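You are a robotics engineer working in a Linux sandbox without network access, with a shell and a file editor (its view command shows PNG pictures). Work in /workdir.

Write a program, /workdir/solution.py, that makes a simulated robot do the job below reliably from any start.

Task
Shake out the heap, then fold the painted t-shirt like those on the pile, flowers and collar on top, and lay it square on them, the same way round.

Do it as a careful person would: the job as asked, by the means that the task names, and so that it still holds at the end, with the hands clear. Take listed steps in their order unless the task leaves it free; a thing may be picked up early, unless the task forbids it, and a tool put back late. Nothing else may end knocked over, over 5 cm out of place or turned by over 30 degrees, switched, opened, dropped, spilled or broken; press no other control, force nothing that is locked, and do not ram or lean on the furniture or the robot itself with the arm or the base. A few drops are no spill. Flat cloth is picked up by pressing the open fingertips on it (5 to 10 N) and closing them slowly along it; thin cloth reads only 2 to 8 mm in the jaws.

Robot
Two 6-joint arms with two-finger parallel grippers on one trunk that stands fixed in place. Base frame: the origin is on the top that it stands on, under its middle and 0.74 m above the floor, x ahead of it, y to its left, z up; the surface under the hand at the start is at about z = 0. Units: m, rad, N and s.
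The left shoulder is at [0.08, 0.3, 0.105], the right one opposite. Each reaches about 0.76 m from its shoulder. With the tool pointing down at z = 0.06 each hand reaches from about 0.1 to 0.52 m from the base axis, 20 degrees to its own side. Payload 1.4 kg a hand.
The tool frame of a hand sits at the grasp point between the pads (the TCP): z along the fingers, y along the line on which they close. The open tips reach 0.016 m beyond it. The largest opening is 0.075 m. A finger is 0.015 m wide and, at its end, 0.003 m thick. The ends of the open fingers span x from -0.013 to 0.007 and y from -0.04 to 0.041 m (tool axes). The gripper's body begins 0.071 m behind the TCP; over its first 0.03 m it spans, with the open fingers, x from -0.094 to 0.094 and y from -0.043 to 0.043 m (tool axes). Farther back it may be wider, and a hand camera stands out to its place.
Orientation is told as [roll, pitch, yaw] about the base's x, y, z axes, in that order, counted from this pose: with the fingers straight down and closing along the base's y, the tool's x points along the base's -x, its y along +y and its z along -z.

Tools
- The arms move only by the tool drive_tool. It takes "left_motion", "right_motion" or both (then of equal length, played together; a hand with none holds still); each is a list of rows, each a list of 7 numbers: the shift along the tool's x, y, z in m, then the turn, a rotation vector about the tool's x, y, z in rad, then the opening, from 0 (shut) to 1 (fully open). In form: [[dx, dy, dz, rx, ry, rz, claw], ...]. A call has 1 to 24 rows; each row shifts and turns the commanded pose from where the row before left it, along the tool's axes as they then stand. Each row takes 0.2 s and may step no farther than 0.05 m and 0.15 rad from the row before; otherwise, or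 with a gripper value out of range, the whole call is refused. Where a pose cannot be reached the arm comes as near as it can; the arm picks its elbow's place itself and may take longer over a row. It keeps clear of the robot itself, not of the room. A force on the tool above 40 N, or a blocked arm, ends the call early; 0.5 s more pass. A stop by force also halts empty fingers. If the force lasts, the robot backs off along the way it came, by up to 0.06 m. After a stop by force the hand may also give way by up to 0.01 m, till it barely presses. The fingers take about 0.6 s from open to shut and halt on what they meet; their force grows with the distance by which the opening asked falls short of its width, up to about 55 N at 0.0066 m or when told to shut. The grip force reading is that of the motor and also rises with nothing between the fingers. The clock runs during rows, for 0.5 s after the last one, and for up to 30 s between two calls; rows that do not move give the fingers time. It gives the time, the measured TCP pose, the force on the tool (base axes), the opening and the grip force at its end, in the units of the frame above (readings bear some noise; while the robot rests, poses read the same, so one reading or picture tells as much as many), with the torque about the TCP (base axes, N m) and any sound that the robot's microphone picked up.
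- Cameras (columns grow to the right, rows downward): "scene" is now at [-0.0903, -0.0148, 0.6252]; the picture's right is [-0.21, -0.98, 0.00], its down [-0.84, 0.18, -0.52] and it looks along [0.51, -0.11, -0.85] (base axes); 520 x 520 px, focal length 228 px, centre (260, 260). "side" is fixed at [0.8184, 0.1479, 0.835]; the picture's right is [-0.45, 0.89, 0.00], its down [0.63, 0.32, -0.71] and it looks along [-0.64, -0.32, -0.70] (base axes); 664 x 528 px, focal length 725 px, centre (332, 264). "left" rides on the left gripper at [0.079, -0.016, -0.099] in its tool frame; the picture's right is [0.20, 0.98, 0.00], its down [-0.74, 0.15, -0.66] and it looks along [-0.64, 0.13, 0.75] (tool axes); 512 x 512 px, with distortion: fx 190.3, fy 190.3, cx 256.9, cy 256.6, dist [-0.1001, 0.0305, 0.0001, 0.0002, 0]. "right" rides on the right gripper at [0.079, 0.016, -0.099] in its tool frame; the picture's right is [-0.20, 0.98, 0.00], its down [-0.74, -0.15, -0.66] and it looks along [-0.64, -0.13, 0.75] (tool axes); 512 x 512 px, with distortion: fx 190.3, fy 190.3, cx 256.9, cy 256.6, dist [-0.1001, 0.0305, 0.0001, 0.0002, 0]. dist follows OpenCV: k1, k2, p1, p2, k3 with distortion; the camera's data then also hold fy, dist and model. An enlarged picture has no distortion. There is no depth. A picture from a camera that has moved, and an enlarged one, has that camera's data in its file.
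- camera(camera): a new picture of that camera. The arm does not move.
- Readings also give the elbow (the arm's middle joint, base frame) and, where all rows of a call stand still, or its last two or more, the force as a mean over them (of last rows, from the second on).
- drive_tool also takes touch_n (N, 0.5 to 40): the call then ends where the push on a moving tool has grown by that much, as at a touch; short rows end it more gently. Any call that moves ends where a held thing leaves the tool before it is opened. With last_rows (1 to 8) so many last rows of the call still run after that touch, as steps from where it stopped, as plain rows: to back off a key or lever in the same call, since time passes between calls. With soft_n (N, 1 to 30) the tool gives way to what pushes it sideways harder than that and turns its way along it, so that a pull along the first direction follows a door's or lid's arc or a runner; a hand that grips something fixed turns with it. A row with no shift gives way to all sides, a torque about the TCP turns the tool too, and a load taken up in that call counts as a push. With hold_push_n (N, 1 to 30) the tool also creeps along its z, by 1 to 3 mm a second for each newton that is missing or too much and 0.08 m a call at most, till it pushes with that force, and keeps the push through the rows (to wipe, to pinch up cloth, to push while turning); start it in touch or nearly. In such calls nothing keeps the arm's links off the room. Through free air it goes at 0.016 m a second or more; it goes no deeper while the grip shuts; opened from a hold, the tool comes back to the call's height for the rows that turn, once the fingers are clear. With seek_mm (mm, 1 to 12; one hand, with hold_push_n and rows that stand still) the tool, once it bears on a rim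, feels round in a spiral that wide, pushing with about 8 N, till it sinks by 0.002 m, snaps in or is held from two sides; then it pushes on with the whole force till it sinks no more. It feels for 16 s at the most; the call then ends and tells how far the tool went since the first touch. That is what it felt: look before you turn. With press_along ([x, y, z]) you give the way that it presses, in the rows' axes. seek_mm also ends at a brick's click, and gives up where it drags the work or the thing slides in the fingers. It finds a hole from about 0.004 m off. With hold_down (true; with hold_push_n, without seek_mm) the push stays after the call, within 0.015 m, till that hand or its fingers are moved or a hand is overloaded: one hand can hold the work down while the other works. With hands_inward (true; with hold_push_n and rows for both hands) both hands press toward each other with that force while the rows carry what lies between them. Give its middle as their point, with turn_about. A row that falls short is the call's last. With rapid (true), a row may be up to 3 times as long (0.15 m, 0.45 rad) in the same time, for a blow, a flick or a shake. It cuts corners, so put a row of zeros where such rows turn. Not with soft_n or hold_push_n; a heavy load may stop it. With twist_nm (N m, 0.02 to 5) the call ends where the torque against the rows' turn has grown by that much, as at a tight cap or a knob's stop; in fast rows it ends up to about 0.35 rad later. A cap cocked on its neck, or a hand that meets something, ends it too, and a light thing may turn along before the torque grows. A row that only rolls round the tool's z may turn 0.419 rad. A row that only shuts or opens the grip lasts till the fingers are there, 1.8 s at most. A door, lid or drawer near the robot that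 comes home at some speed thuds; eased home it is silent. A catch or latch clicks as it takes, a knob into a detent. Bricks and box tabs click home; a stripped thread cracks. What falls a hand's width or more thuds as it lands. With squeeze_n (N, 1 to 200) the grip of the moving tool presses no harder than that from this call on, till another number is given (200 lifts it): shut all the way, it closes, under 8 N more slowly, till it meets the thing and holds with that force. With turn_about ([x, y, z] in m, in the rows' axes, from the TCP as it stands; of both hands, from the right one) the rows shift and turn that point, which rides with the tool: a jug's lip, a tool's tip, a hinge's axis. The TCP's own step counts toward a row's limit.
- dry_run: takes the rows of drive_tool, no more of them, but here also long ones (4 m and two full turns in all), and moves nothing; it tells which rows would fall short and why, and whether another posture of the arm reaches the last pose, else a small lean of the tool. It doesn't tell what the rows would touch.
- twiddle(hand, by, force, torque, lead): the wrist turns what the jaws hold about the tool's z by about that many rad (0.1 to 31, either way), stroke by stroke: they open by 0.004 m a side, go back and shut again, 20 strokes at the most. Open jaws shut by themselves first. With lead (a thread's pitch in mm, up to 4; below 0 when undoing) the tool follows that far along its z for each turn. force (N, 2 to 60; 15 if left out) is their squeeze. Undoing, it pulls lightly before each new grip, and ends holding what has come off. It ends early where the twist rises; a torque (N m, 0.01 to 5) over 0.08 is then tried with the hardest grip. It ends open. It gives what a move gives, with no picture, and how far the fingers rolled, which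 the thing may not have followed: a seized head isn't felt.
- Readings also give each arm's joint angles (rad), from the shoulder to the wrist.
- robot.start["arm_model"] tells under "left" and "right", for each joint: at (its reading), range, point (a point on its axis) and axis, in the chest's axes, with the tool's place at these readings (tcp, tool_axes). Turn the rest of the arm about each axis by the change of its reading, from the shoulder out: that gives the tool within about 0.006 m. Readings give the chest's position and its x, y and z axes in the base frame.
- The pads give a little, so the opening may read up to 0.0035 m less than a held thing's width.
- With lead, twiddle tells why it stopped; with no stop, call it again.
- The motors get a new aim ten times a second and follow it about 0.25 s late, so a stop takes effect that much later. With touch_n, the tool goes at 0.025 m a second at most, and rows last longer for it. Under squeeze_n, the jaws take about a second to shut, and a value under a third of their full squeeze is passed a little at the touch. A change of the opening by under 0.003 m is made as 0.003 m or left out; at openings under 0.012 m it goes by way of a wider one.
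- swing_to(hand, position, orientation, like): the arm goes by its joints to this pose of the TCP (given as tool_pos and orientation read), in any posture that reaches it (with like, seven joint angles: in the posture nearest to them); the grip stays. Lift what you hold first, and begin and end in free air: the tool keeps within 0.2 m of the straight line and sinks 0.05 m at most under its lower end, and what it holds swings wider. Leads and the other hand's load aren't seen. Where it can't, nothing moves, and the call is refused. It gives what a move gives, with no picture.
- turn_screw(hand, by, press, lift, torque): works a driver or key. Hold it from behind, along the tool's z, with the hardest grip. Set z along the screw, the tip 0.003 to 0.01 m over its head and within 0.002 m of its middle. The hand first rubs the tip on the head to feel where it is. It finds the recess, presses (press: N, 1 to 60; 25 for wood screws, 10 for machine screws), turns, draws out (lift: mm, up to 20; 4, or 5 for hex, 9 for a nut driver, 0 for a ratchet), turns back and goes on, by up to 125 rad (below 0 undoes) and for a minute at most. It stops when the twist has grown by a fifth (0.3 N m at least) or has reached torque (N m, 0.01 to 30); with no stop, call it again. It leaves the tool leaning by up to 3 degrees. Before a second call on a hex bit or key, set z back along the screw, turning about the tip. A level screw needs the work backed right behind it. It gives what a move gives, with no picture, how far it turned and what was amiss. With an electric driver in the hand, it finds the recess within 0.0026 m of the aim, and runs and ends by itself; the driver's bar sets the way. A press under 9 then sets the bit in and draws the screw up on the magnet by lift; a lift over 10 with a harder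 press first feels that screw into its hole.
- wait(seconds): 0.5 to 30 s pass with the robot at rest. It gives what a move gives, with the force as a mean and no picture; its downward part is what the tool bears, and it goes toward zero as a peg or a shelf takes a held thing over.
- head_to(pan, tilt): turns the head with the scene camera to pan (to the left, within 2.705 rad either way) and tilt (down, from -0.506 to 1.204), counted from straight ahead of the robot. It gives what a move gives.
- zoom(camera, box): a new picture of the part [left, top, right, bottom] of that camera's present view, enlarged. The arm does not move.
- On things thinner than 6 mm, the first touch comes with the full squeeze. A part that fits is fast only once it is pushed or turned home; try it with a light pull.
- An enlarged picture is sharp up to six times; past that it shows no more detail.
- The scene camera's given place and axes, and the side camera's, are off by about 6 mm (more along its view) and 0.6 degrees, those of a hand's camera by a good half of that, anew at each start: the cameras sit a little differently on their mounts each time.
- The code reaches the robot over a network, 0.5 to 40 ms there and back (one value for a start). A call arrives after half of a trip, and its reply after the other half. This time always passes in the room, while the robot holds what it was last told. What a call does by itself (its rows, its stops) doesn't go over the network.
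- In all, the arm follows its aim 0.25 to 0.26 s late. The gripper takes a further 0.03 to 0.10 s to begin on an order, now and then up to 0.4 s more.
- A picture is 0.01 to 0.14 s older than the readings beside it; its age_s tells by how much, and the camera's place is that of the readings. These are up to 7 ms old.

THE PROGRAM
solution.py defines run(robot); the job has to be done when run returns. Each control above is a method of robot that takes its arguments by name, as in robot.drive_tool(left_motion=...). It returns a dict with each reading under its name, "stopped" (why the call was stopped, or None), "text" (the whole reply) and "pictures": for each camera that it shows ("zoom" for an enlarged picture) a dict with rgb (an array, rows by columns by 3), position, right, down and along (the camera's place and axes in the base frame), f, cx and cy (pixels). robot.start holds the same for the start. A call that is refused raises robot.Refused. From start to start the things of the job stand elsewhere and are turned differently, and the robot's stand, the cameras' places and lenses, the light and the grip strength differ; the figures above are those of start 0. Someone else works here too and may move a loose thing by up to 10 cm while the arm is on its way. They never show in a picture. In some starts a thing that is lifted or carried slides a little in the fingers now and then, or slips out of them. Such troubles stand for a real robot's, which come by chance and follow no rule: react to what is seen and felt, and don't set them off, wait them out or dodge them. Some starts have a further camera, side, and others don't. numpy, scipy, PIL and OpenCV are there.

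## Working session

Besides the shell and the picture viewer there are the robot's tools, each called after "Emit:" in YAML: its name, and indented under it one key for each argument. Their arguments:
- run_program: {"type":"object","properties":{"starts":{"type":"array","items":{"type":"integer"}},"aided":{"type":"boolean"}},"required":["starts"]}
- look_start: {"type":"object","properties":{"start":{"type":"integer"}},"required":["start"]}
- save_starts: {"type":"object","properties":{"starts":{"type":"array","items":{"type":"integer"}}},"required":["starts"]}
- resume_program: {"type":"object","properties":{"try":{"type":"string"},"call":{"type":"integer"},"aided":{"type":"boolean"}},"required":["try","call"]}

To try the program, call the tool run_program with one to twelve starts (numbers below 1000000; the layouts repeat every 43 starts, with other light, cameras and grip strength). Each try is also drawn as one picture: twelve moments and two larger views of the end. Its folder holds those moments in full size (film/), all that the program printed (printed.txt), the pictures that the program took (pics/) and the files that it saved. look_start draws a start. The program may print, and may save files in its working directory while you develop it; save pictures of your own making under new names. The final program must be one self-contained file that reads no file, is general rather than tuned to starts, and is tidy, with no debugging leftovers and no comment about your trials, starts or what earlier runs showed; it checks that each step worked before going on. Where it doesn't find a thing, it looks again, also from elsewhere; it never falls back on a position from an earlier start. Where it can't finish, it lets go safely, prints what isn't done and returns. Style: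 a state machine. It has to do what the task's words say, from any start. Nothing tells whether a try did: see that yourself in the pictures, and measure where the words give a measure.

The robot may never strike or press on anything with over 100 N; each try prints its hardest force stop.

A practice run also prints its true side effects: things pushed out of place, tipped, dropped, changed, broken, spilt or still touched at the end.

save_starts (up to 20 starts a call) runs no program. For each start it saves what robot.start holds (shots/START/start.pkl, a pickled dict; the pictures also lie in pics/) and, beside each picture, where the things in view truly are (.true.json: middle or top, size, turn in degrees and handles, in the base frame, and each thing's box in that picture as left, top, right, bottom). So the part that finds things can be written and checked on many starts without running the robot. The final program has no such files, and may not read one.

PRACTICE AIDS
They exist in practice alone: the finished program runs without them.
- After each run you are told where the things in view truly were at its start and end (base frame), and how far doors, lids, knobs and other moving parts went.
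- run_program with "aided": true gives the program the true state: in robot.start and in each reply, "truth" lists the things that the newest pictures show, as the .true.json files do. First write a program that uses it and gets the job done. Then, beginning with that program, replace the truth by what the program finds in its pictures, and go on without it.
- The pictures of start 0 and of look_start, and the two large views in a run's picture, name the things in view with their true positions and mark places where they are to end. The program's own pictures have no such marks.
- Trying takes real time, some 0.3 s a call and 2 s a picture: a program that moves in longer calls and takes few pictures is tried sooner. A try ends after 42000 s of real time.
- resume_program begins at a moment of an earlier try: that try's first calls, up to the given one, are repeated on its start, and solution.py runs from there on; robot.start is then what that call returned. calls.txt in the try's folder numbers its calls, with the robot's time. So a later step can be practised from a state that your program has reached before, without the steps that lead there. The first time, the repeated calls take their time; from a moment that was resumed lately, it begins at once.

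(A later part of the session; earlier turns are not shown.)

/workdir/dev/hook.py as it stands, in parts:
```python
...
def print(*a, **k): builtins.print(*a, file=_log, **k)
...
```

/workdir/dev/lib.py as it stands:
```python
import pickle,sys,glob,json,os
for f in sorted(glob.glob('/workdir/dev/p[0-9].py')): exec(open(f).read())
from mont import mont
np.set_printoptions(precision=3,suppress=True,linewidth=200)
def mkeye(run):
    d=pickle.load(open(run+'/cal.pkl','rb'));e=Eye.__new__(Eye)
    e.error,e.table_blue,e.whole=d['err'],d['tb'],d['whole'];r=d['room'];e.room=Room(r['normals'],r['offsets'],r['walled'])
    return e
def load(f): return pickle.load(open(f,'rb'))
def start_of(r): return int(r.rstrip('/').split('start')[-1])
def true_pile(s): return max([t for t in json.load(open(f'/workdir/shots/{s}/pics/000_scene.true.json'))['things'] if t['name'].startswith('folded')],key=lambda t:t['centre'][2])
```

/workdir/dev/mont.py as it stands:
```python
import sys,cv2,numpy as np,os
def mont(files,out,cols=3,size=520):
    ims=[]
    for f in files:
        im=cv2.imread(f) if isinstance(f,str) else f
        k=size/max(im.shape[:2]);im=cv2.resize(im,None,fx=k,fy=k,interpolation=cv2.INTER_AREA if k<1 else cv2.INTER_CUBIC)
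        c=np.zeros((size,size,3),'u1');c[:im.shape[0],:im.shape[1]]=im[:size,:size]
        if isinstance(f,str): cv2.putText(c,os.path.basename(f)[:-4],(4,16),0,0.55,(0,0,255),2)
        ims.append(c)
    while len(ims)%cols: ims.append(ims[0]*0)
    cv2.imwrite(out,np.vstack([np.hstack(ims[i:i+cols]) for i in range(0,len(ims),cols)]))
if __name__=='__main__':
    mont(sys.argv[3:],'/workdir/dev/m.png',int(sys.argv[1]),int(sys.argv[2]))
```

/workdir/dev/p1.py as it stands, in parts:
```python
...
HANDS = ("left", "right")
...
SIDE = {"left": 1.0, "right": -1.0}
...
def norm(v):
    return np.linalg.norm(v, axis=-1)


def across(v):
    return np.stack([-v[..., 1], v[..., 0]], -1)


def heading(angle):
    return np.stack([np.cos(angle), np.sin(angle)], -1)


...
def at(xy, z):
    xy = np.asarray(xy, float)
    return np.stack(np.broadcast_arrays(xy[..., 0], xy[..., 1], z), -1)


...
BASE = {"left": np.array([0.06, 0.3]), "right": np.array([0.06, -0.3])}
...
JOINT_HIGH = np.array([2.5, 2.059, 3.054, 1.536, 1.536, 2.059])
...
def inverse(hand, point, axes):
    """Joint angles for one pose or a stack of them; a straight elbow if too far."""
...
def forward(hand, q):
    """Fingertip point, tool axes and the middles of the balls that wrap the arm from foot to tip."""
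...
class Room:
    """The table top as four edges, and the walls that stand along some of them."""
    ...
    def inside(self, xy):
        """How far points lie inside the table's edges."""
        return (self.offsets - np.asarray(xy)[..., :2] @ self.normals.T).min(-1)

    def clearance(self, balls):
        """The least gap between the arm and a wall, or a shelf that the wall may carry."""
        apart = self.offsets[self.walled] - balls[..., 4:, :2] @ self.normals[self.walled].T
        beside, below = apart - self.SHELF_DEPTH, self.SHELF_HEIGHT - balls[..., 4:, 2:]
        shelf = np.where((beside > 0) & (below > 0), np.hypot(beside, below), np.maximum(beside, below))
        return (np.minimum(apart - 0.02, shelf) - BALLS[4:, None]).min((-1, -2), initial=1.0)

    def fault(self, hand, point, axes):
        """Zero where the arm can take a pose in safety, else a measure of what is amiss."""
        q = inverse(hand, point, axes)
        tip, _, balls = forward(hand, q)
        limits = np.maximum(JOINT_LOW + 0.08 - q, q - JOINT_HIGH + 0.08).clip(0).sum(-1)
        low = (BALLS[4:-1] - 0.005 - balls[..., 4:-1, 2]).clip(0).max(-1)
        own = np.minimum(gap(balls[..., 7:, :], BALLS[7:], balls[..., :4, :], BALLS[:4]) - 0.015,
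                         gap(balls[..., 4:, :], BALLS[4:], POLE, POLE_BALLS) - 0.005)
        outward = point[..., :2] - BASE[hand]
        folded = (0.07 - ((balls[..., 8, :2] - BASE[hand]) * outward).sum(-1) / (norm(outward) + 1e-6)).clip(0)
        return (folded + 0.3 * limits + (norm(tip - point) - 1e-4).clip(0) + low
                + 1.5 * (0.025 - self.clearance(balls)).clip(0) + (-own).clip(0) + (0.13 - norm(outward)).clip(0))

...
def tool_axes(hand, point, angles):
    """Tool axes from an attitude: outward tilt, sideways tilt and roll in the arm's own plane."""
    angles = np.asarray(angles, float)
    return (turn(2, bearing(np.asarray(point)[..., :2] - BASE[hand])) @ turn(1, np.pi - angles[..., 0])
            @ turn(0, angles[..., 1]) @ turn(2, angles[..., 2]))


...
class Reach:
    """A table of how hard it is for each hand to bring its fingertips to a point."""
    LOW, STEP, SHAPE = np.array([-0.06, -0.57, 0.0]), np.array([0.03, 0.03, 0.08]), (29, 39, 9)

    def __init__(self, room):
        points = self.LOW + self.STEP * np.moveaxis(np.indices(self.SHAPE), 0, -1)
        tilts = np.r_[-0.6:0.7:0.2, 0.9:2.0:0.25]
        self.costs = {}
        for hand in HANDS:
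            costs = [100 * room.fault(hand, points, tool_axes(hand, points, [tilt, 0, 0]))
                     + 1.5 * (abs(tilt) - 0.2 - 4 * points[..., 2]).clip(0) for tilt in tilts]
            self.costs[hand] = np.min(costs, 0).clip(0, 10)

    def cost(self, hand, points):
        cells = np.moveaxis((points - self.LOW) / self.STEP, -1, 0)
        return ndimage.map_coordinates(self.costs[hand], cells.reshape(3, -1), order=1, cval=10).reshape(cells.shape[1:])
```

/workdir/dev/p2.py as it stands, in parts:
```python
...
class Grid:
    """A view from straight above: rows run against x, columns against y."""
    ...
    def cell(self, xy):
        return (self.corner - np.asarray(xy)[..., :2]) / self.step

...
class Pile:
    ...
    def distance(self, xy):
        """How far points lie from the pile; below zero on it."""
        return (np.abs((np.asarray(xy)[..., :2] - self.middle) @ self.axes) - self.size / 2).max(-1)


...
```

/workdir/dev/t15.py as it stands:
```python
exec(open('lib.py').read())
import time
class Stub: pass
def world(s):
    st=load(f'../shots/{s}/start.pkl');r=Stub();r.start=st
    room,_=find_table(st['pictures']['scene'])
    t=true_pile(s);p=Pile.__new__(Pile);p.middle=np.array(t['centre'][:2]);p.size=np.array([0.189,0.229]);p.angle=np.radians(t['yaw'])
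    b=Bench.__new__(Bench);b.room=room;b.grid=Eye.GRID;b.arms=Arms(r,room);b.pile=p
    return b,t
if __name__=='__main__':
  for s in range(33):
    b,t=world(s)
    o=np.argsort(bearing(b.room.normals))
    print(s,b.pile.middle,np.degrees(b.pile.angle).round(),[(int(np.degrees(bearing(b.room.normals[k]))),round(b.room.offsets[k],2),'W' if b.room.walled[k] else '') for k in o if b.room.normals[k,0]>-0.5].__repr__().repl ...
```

View /workdir/dev/m.png

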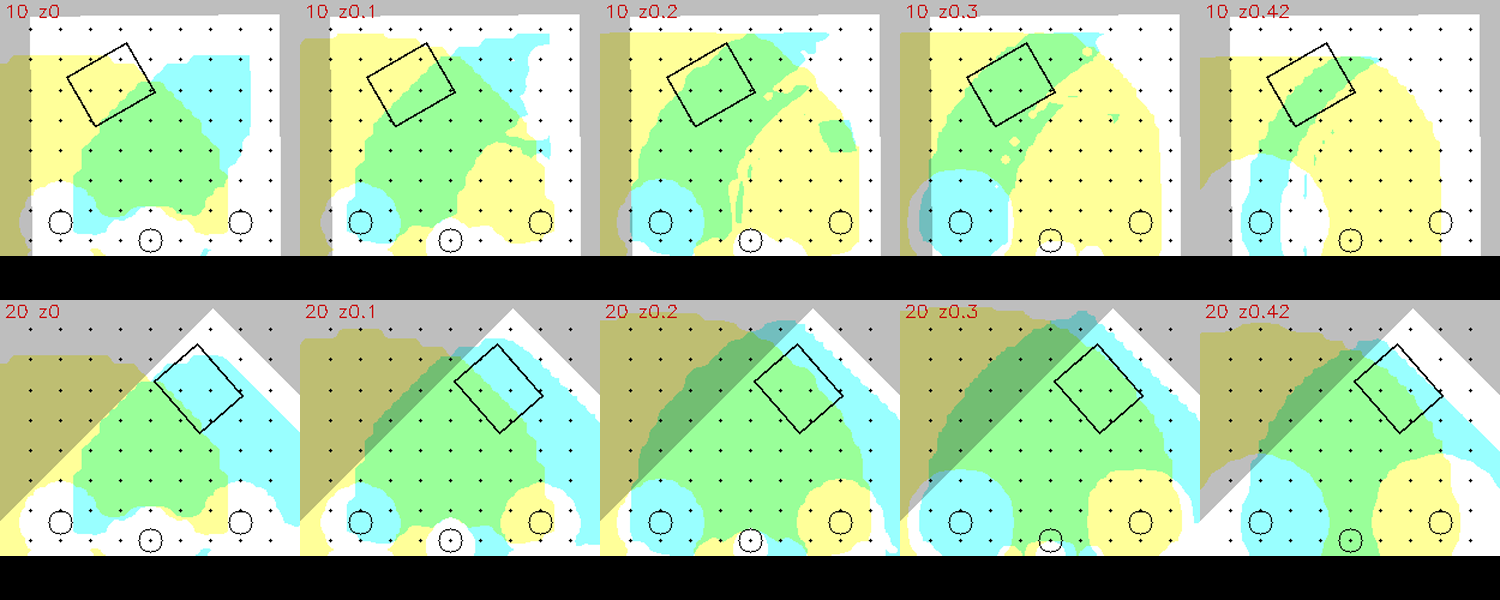

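View /workdir/runs/013_start2/film.png

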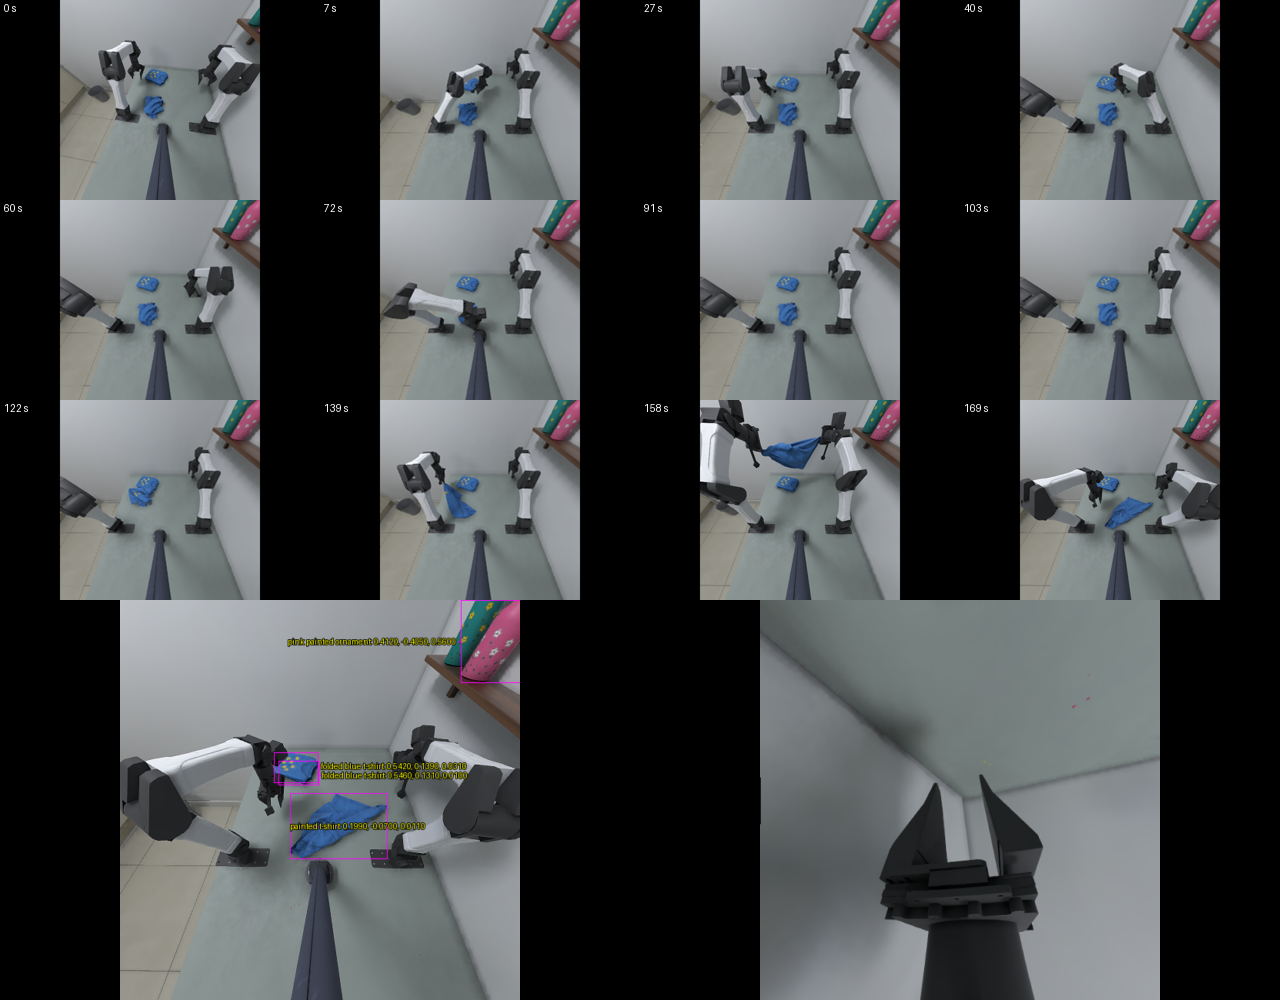

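```bash
cd /workdir/dev && cat > t17.py <<'EOF'
from t15 import *
ims=[]
g=Grid((-0.05,0.8),(-0.5,0.5),0.008)
import lib
for s in(2,10,24):
  b,t=world(s)
  for z in(0.0,0.1,0.2,0.3,0.42):
    im=np.full(g.shape+(3,),255,'u1')
    P=at(g.xy,z);best=np.full(g.shape,-1.0);free=Room(b.room.normals,b.room.offsets,b.room.walled&False)
    for tilt in np.arange(-0.7,min(0.9+4*z,2.0),0.1):
        ax=tool_axes('right',P,[tilt,0,0]);ok=free.fault('right',P,ax)<1e-3
        c=b.room.clearance(forward('right',inverse('right',P,ax))[2]);best=np.where(ok,np.maximum(best,c),best)
    for m,c in((-0.5,(0,0,200)),(0,(0,128,255)),(0.005,(0,230,230)),(0.01,(0,220,0)),(0.015,(200,200,0)),(0.025,(255,100,0))): im[best>m]=c
    im=cv2.resize(im,None,fx=2.4,fy=2.4,interpolation=0);C=lambda p:tuple((g.cell(p)[::-1]*2.4).astype(int).tolist())
    for x in np.arange(0,0.8,0.1):
        for y in np.arange(-0.4,0.5,0.1): cv2.circle(im,C([x,y]),1,(0,0,0),-1)
    for p in([0,0],*BASE.values()): cv2.circle(im,C(p),10,(0,0,0),1)
    cv2.putText(im,f'{s} z{z}',(3,14),0,0.5,(0,0,0),1);ims.append(im)
mont(ims,'m.png',5,300)
EOF
python3 t17.py; grep -h "shelf\|orna" -i ../shots/2/pics/000_scene.true.json | head -3; python3 - <<'EOF'
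import json
for s in (2,9,10,24,26,3):
    print(s,[(t['name'][:12],t['centre'],t['foot_top_z'],t['size']) for t in json.load(open(f'/workdir/shots/{s}/pics/000_scene.true.json'))['things'] if 'shirt' not in t['name']])
EOF
```

```text
{"time_s": 0.0, "things": [{"name": "painted t-shirt", "centre": [0.194, 0.111, 0.028], "corners": [[0.289, 0.193, 0.007], [0.107, 0.16, 0.038], [0.083, 0.065, 0.013], [0.285, 0.047, 0.011]], "top_z": 0.073, "own_corners": [[0.149, 0.063, 0.002], [0.24, 0.049, 0.002], [0.278, 0.064, 0.001], [0.101, 0.109, 0.001]], "lies_open": 0.2, "neck": [0.258, 0.19, 0.002], "box": [218, 249, 269, 308]}, {"name": "folded blue t-shirt", "centre": [0.542, 0.139, 0.031], "size": [0.189, 0.229, 0.021], "yaw": 162.0, "tilt": 0, "foot_top_z": [0.021, 0.042], "box": [220, 178, 280, 221]}, {"name": "folded blue t-shirt", "centre": [0.546, 0.131, 0.01], "size": [0.189, 0.229, 0.021], "yaw": 159.0, "tilt": 0, "foot_top_z": [0.0, 0.021], "box": [223, 194, 281, 224]}, {"name": "pink painted ornament", "centre": [0.412, -0.405, 0.56], "size": [0.068, 0.068, 0.18], "yaw": -110.0, "tilt": 0, "foot_top_z": [0.47, 0.65], "box": [515, 73, 520, 87]}]}
2 [('pink painted', [0.412, -0.405, 0.56], [0.47, 0.65], [0.068, 0.068, 0.18])]
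9 []
10 []
24 []
26 [('pink painted', [0.412, -0.405, 0.56], [0.47, 0.65], [0.068, 0.068, 0.18])]
3 []
```

View /workdir/dev/m.png

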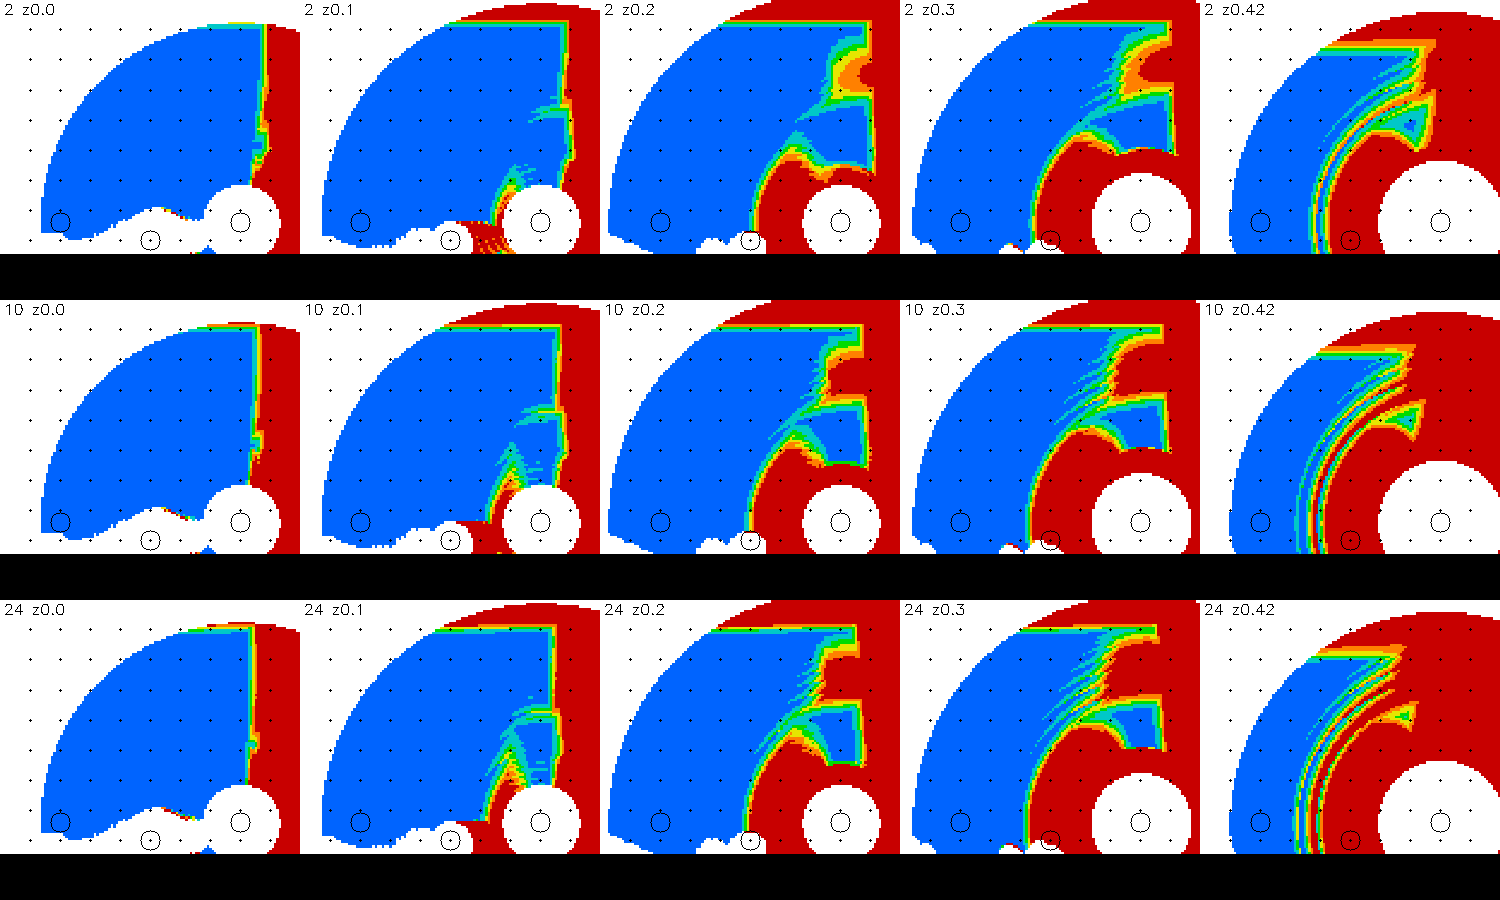

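```bash
cd /workdir/dev && python3 - <<'EOF'
s=open('p1.py').read()
s=s.replace("JOINT_LOW + 0.08 - q, q - JOINT_HIGH + 0.08","JOINT_LOW + 0.05 - q, q - JOINT_HIGH + 0.05")
s=s.replace("1.5 * (0.025 - self.clearance(balls))","2 * (0.02 - self.clearance(balls))")
a=s.index('        tilts = np.r_[-0.6');b=s.index('    def cost(self, hand')
s=s[:a]+'''        self.costs = {}
        for hand in HANDS:
            costs = np.full(self.SHAPE, 10.0)
            for tilt in np.arange(-0.64, 1.5, 0.08):
                axes = tool_axes(hand, points, [tilt, 0, 0])
                awkward = 1.5 * (abs(tilt) - 0.3 - 4 * points[..., 2]).clip(0)
                hopeful = (costs > awkward) & (inverse(hand, points, axes)[..., 3] < JOINT_HIGH[3])
                faults = room.fault(hand, points[hopeful], axes[hopeful])
                costs[hopeful] = np.minimum(costs[hopeful], awkward[hopeful] + 100 * faults)
            self.costs[hand] = costs

'''+s[b:]
s=s.replace("np.array([0.03, 0.03, 0.08]), (29, 39, 9)","np.array([0.025, 0.025, 0.06]), (33, 47, 12)")
open('p1.py','w').write(s)
EOF
cat > t16.py <<'EOF'
from t15 import *
def unfit(b,xy):
    feet=np.minimum(np.minimum(norm(xy-BASE['left']),norm(xy-BASE['right']))-0.06,norm(xy)-0.06)
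    walls=(b.room.offsets-xy@b.room.normals.T)[...,b.room.walled].min(-1,initial=1.0)
    return 2*(0.01-b.pile.distance(xy)).clip(0)+(-b.room.inside(xy)).clip(0)+2*(-feet).clip(0)+(0.03-walls).clip(0)
x,y,an=(a.ravel() for a in np.meshgrid(np.arange(0.15,0.56,0.015),np.arange(-0.3,0.25,0.015),np.radians(np.arange(-70,91,5))))
c=np.c_[x,y];way=heading(an)
def rep(parts):
    tot=sum(parts.values());i=tot.argmin()
    return f'{c[i]} {np.degrees(an[i]):4.0f} {tot[i]:.2f} '+' '.join(f'{k}{v[i]:.1f}' for k,v in parts.items() if v[i]>0.05)
def study(b,top,hold):
    be=across(way)*top
    W=lambda u,v:c-u*way+(0.215-v)*be
    H,C=('left','right') if top<0 else ('right','left')
    R=lambda h,u,v,z:b.reach.cost(h,at(W(u,v),z))
    parts={};v=0.09 if hold=='cuff' else 0.045;up=0.08*(hold=='cuff')
    parts['way']=np.max([np.maximum(R(H,u,0.415,0.155-u),R(C,u,v,0.15-u+up)) for u in(-0.25,-0.16,-0.07,0.02,0.11)],0)
    parts['B']=np.maximum(R(H,-0.145,0.415,0),R(C,-0.235,0.105,0))
    parts['A']=np.maximum(R(H,0.035,0.415,0.02),R(C,-0.055*(hold=='cuff'),v,0.02))
    parts['cloth']=20*sum(unfit(b,W(u,v)) for u,v in((0.09,0),(0.09,0.2),(0.09,0.43),(-0.16,0.43),(-0.16,0.36),(-0.16,0.3),(-0.16,0.23),(-0.2,0.185),(-0.25,0.1),(-0.15,0.03),(0,0),(0,0.43)))
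    parts['half']=np.min([np.maximum(R(h,0,0.41,0),R(h,0,0.02,0)) for h in HANDS],0)
    return rep(parts)
def diag(b,span=0.5):
    be=across(way);W=lambda u,v:c+u*way+v*be;parts={}
    parts['way']=np.max([b.reach.cost(h,at(W(u,SIDE[h]*span/2),u+0.04)) for h in HANDS for u in(0,0.07,0.14,0.21,0.28)],0)
    parts['cloth']=20*sum(unfit(b,W(u,v)) for u,v in((0,0),(0,0.15),(0,-0.15),(0.27,0),(0.27,0.07),(0.27,-0.07),(0.27,0.14),(0.27,-0.14),(0.14,0.2),(0.14,-0.2)))
    return rep(parts)
for s in (2,6,9,10,24,25,0,7,15,17,20,11,13):
    b,t=world(s);t0=time.time();b.reach=Reach(b.room)
    for top in(-1,1): print(s,top,'cuff',study(b,top,'cuff'),'| sh',study(b,top,'sh'))
    print('   diag',diag(b))
print(time.time()-t0)
EOF
python3 t16.py
```

```text
2 -1 cuff [0.225 0.18 ]  -15 0.33 way0.2 cloth0.1 | sh [ 0.27 -0.03]   20 0.06 
2 1 cuff [0.24  0.015]   35 0.00  | sh [0.255 0.03 ]   25 0.05 
   diag [ 0.3  -0.27]   75 0.00 
6 -1 cuff [0.225 0.195]  -15 0.88 way0.5 cloth0.4 | sh [ 0.255 -0.03 ]   25 0.12 way0.1
6 1 cuff [ 0.24  -0.015]   35 0.01  | sh [ 0.285 -0.18 ]   80 0.15 way0.1
   diag [ 0.3   -0.255]   75 0.00 
9 -1 cuff [0.21 0.18]  -10 1.61 way1.5 cloth0.1 | sh [ 0.315 -0.165]   90 0.18 way0.2
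9 1 cuff [ 0.285 -0.165]   85 0.19 way0.2 | sh [ 0.285 -0.165]   85 0.21 way0.2
   diag [ 0.315 -0.255]   75 0.00 
10 -1 cuff [0.21 0.18]  -10 1.15 way0.9 cloth0.2 | sh [ 0.255 -0.045]   25 0.40 way0.4
10 1 cuff [ 0.24 -0.03]   45 0.07 way0.1 | sh [ 0.285 -0.18 ]   80 0.21 way0.2
   diag [ 0.3   -0.255]   75 0.00 
24 -1 cuff [0.24 0.15]  -10 1.83 way1.8 | sh [ 0.315 -0.165]   90 0.18 way0.2
24 1 cuff [ 0.285 -0.165]   85 0.19 way0.2 | sh [ 0.285 -0.165]   85 0.21 way0.2
   diag [ 0.3  -0.24]   85 0.00 
25 -1 cuff [0.255 0.165]  -15 0.46 way0.3 cloth0.2 | sh [0.255 0.165]  -10 0.03 
25 1 cuff [0.255 0.   ]   30 0.01  | sh [0.27 0.  ]   30 0.01 
   diag [ 0.3   -0.255]   75 0.00 
0 -1 cuff [ 0.225 -0.3  ]    5 0.00  | sh [ 0.27 -0.24]   55 0.00 
0 1 cuff [0.21 0.03]   35 0.00  | sh [ 0.225 -0.3  ]   30 0.00 
   diag [ 0.15 -0.3 ]    0 0.00 
7 -1 cuff [0.225 0.06 ]  -20 0.36 cloth0.3 | sh [0.255 0.   ]   20 0.07 
7 1 cuff [0.21 0.03]   35 0.00  | sh [0.255 0.03 ]  -15 0.06 
   diag [0.195 0.075]  -15 0.00 
15 -1 cuff [ 0.21 -0.3 ]   20 0.06 way0.1 | sh [0.255 0.015]   25 0.37 way0.1 B0.1 cloth0.1
15 1 cuff [0.195 0.03 ]   30 0.00  | sh [ 0.21 -0.27]   35 0.04 
   diag [0.15  0.075]  -10 0.10 way0.1
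17 -1 cuff [ 0.21  -0.015]  -35 0.00  | sh [ 0.255 -0.045]   15 0.00 
17 1 cuff [ 0.255 -0.06 ]   40 0.00  | sh [0.24 0.  ]  -15 0.06 way0.1
   diag [ 0.165 -0.12 ]   15 0.00 
20 -1 cuff [ 0.21  -0.015]  -30 0.00  | sh [ 0.21  -0.015]  -25 0.46 way0.5
20 1 cuff [0.21  0.015]  -10 0.15 way0.1 | sh [0.24 0.  ]  -20 0.16 way0.1
   diag [0.15  0.075]  -20 0.25 way0.2
11 -1 cuff [ 0.21  -0.015]  -35 0.00  | sh [0.27 0.09]  -15 0.00 
11 1 cuff [0.21 0.03]   35 0.00  | sh [0.27  0.105]  -10 0.01 
   diag [0.285 0.045]  -40 0.00 
13 -1 cuff [ 0.21  -0.015]  -35 0.00  | sh [0.27  0.045]  -10 0.00 
13 1 cuff [0.225 0.   ]   30 0.00  | sh [0.255 0.06 ]  -15 0.04 
   diag [0.27  0.045]  -35 0.00 
2.24587082862854
```

```bash
cd /workdir && grep -h "^span\|^pinched" runs/013_start{0,16,2}/log.txt | tr '\n' ';' | cut -c1-1500; echo; grep -A22 "KEEP k006" runs/013_start0/log.txt | cut -c1-170
```

```text
pinched {'left': array([-1., -4.,  8.])} [0.0058];pinched {'left': array([-3.,  0.,  2.])} [0.0026];pinched {'right': array([ 2., 10.,  0.])} [0.0022];span 0.435 0.431;span 0.475 0.466;span 0.515 0.497;span 0.555 0.522;pinched {'left': array([-3.,  3.,  0.]), 'right': array([-3.,  1.,  2.])} [0.0029, 0.0048];span 0.444 0.437;span 0.484 0.463;pinched {'left': array([-8., -5.,  8.]), 'right': array([1., 2., 1.])} [0.0058, 0.0022];span 0.432 0.429;span 0.472 0.462;span 0.512 0.492;span 0.552 0.517;pinched {'left': array([-0., -2.,  3.])} [0.0067];pinched {'left': array([-3., -4.,  4.])} [0.0069];pinched {'right': array([-10.,   7.,   4.])} [0.0065];span 0.378 0.382;span 0.418 0.41;span 0.458 0.435;pinched {'left': array([  5., -11.,   2.]), 'right': array([-6.,  6.,  4.])} [0.0032, 0.0029];span 0.373 0.373;span 0.413 0.406;span 0.453 0.435;span 0.493 0.456;pinched {'left': array([ 0., -1.,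 25.])} [0.0339];pinched {'left': array([-1., -0., 24.])} [0.0339];pinched {'left': array([-0.,  0., 25.])} [0.0339];pinched {'left': array([ 0.,  0., 25.])} [0.0339];pinched {'left': array([1., 2., 3.])} [0.0016];pinched {'right': array([2., 1., 5.])} [0.0027];span 0.4 0.398;span 0.44 0.435;span 0.48 0.468;span 0.52 0.492;

KEEP k006_held
  [74 drive_tool wall 48 dt 2.2 t 100.9] R [0.3134, -0.1195, 0.0712] F[-0.1, -0.4, 1.1] w 0.04
  [75 drive_tool wall 16 dt 1.8 t 102.7] R [0.3095, -0.1205, 0.0175] F[0.0, -0.9, 11.2] w 0.0397
  [76 drive_tool wall 24 dt 2.5 t 105.2] R [0.3127, -0.1122, 0.0179] F[-1.0, -0.6, 9.9] w 0.0022
pinched {'right': array([ 2., 10.,  0.])} [0.0022]
  [77 drive_tool wall 10 dt 1.1 t 106.3] R [0.3078, -0.1219, 0.0643] F[1.2, 1.6, -0.7] w 0.0022
  [78 drive_tool wall 15 dt 1.6 t 107.9] L [0.3228, 0.2865, 0.1722] F[-1.6, -0.1, -2.5] w 0.0022 R [0.3296, -0.1408, 0.1742] F[-1.8, 0.2, -2.1] w 0.0022
span 0.435 0.431
  [79 drive_tool wall 7 dt 0.8 t 108.7] L [0.3253, 0.3031, 0.1736] F[-3.3, -1.7, -3.9] w 0.0022 R [0.3317, -0.1598, 0.1767] F[1.1, 2.2, 1.3] w 0.0022
span 0.475 0.466
  [80 drive_tool wall 6 dt 0.7 t 109.4] L [0.3252, 0.319, 0.1735] F[-0.8, -3.6, -0.9] w 0.0022 R [0.334, -0.176, 0.1789] F[0.3, 3.1, -0.8] w 0.0022
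span 0.515 0.497
  [81 drive_tool wall 6 dt 0.8 t 110.2] L [0.3253, 0.332, 0.1742] F[1.2, -4.8, 0.5] w 0.0022 R [0.3345, -0.1896, 0.1814] F[1.1, 4.2, 1.5] w 0.0022
span 0.555 0.522
lay [ 0.19 -0.15] 24.0 1.15 0.13 0.0
  [82 drive_tool wall 16 dt 1.9 t 112.1] L [0.4416, 0.2473, 0.3912] F[0.9, -1.2, -1.8] w 0.0022 R [0.6485, -0.2078, 0.3824] F[-7.0, 1.2, -6.5] w 0.0022
  [83 drive_tool wall 16 dt 2.6 t 114.7] L [0.4414, 0.2455, 0.3915] F[-0.8, -1.8, -2.4] w 0.0022 R [0.6472, -0.2113, 0.3863] F[-4.3, 0.8, -4.7] w 0.0022
KEEP k007_hangdiag
  [85 drive_tool wall 18 dt 2.7 t 117.4] L [0.0879, 0.076, 0.0486] F[1.1, -1.7, 1.2] w 0.0022 R [0.305, -0.3799, 0.0483] F[0.9, 1.3, 1.3] w 0.0022
  [86 drive_tool wall 8 dt 1.8 t 119.2] L [0.0855, 0.0896, 0.1124] F[0.7, 0.3, -1.5] w 0.0403 R [0.3068, -0.3843, 0.1124] F[-0.5, 0.0, -2.4] w 0.04
  [87 drive_tool wall 1 dt 2.3 t 121.5] L [0.1454, 0.508, 0.1051] F[-0.4, -1.5, 0.2] w 0.0403 R [0.1509, -0.5092, 0.1043] F[0.6, -1.1, -0.4] w 0.04
TRUTH diag [[0.102, 0.054, 0.026], [0.339, -0.072, 0.012], [0.279, -0.406, 0.016], [0.381, 0.05, 0.009]] [0.42, -0.203, 0.002] 0.61 0.039 area 0.092
KEEP k008_diag
```

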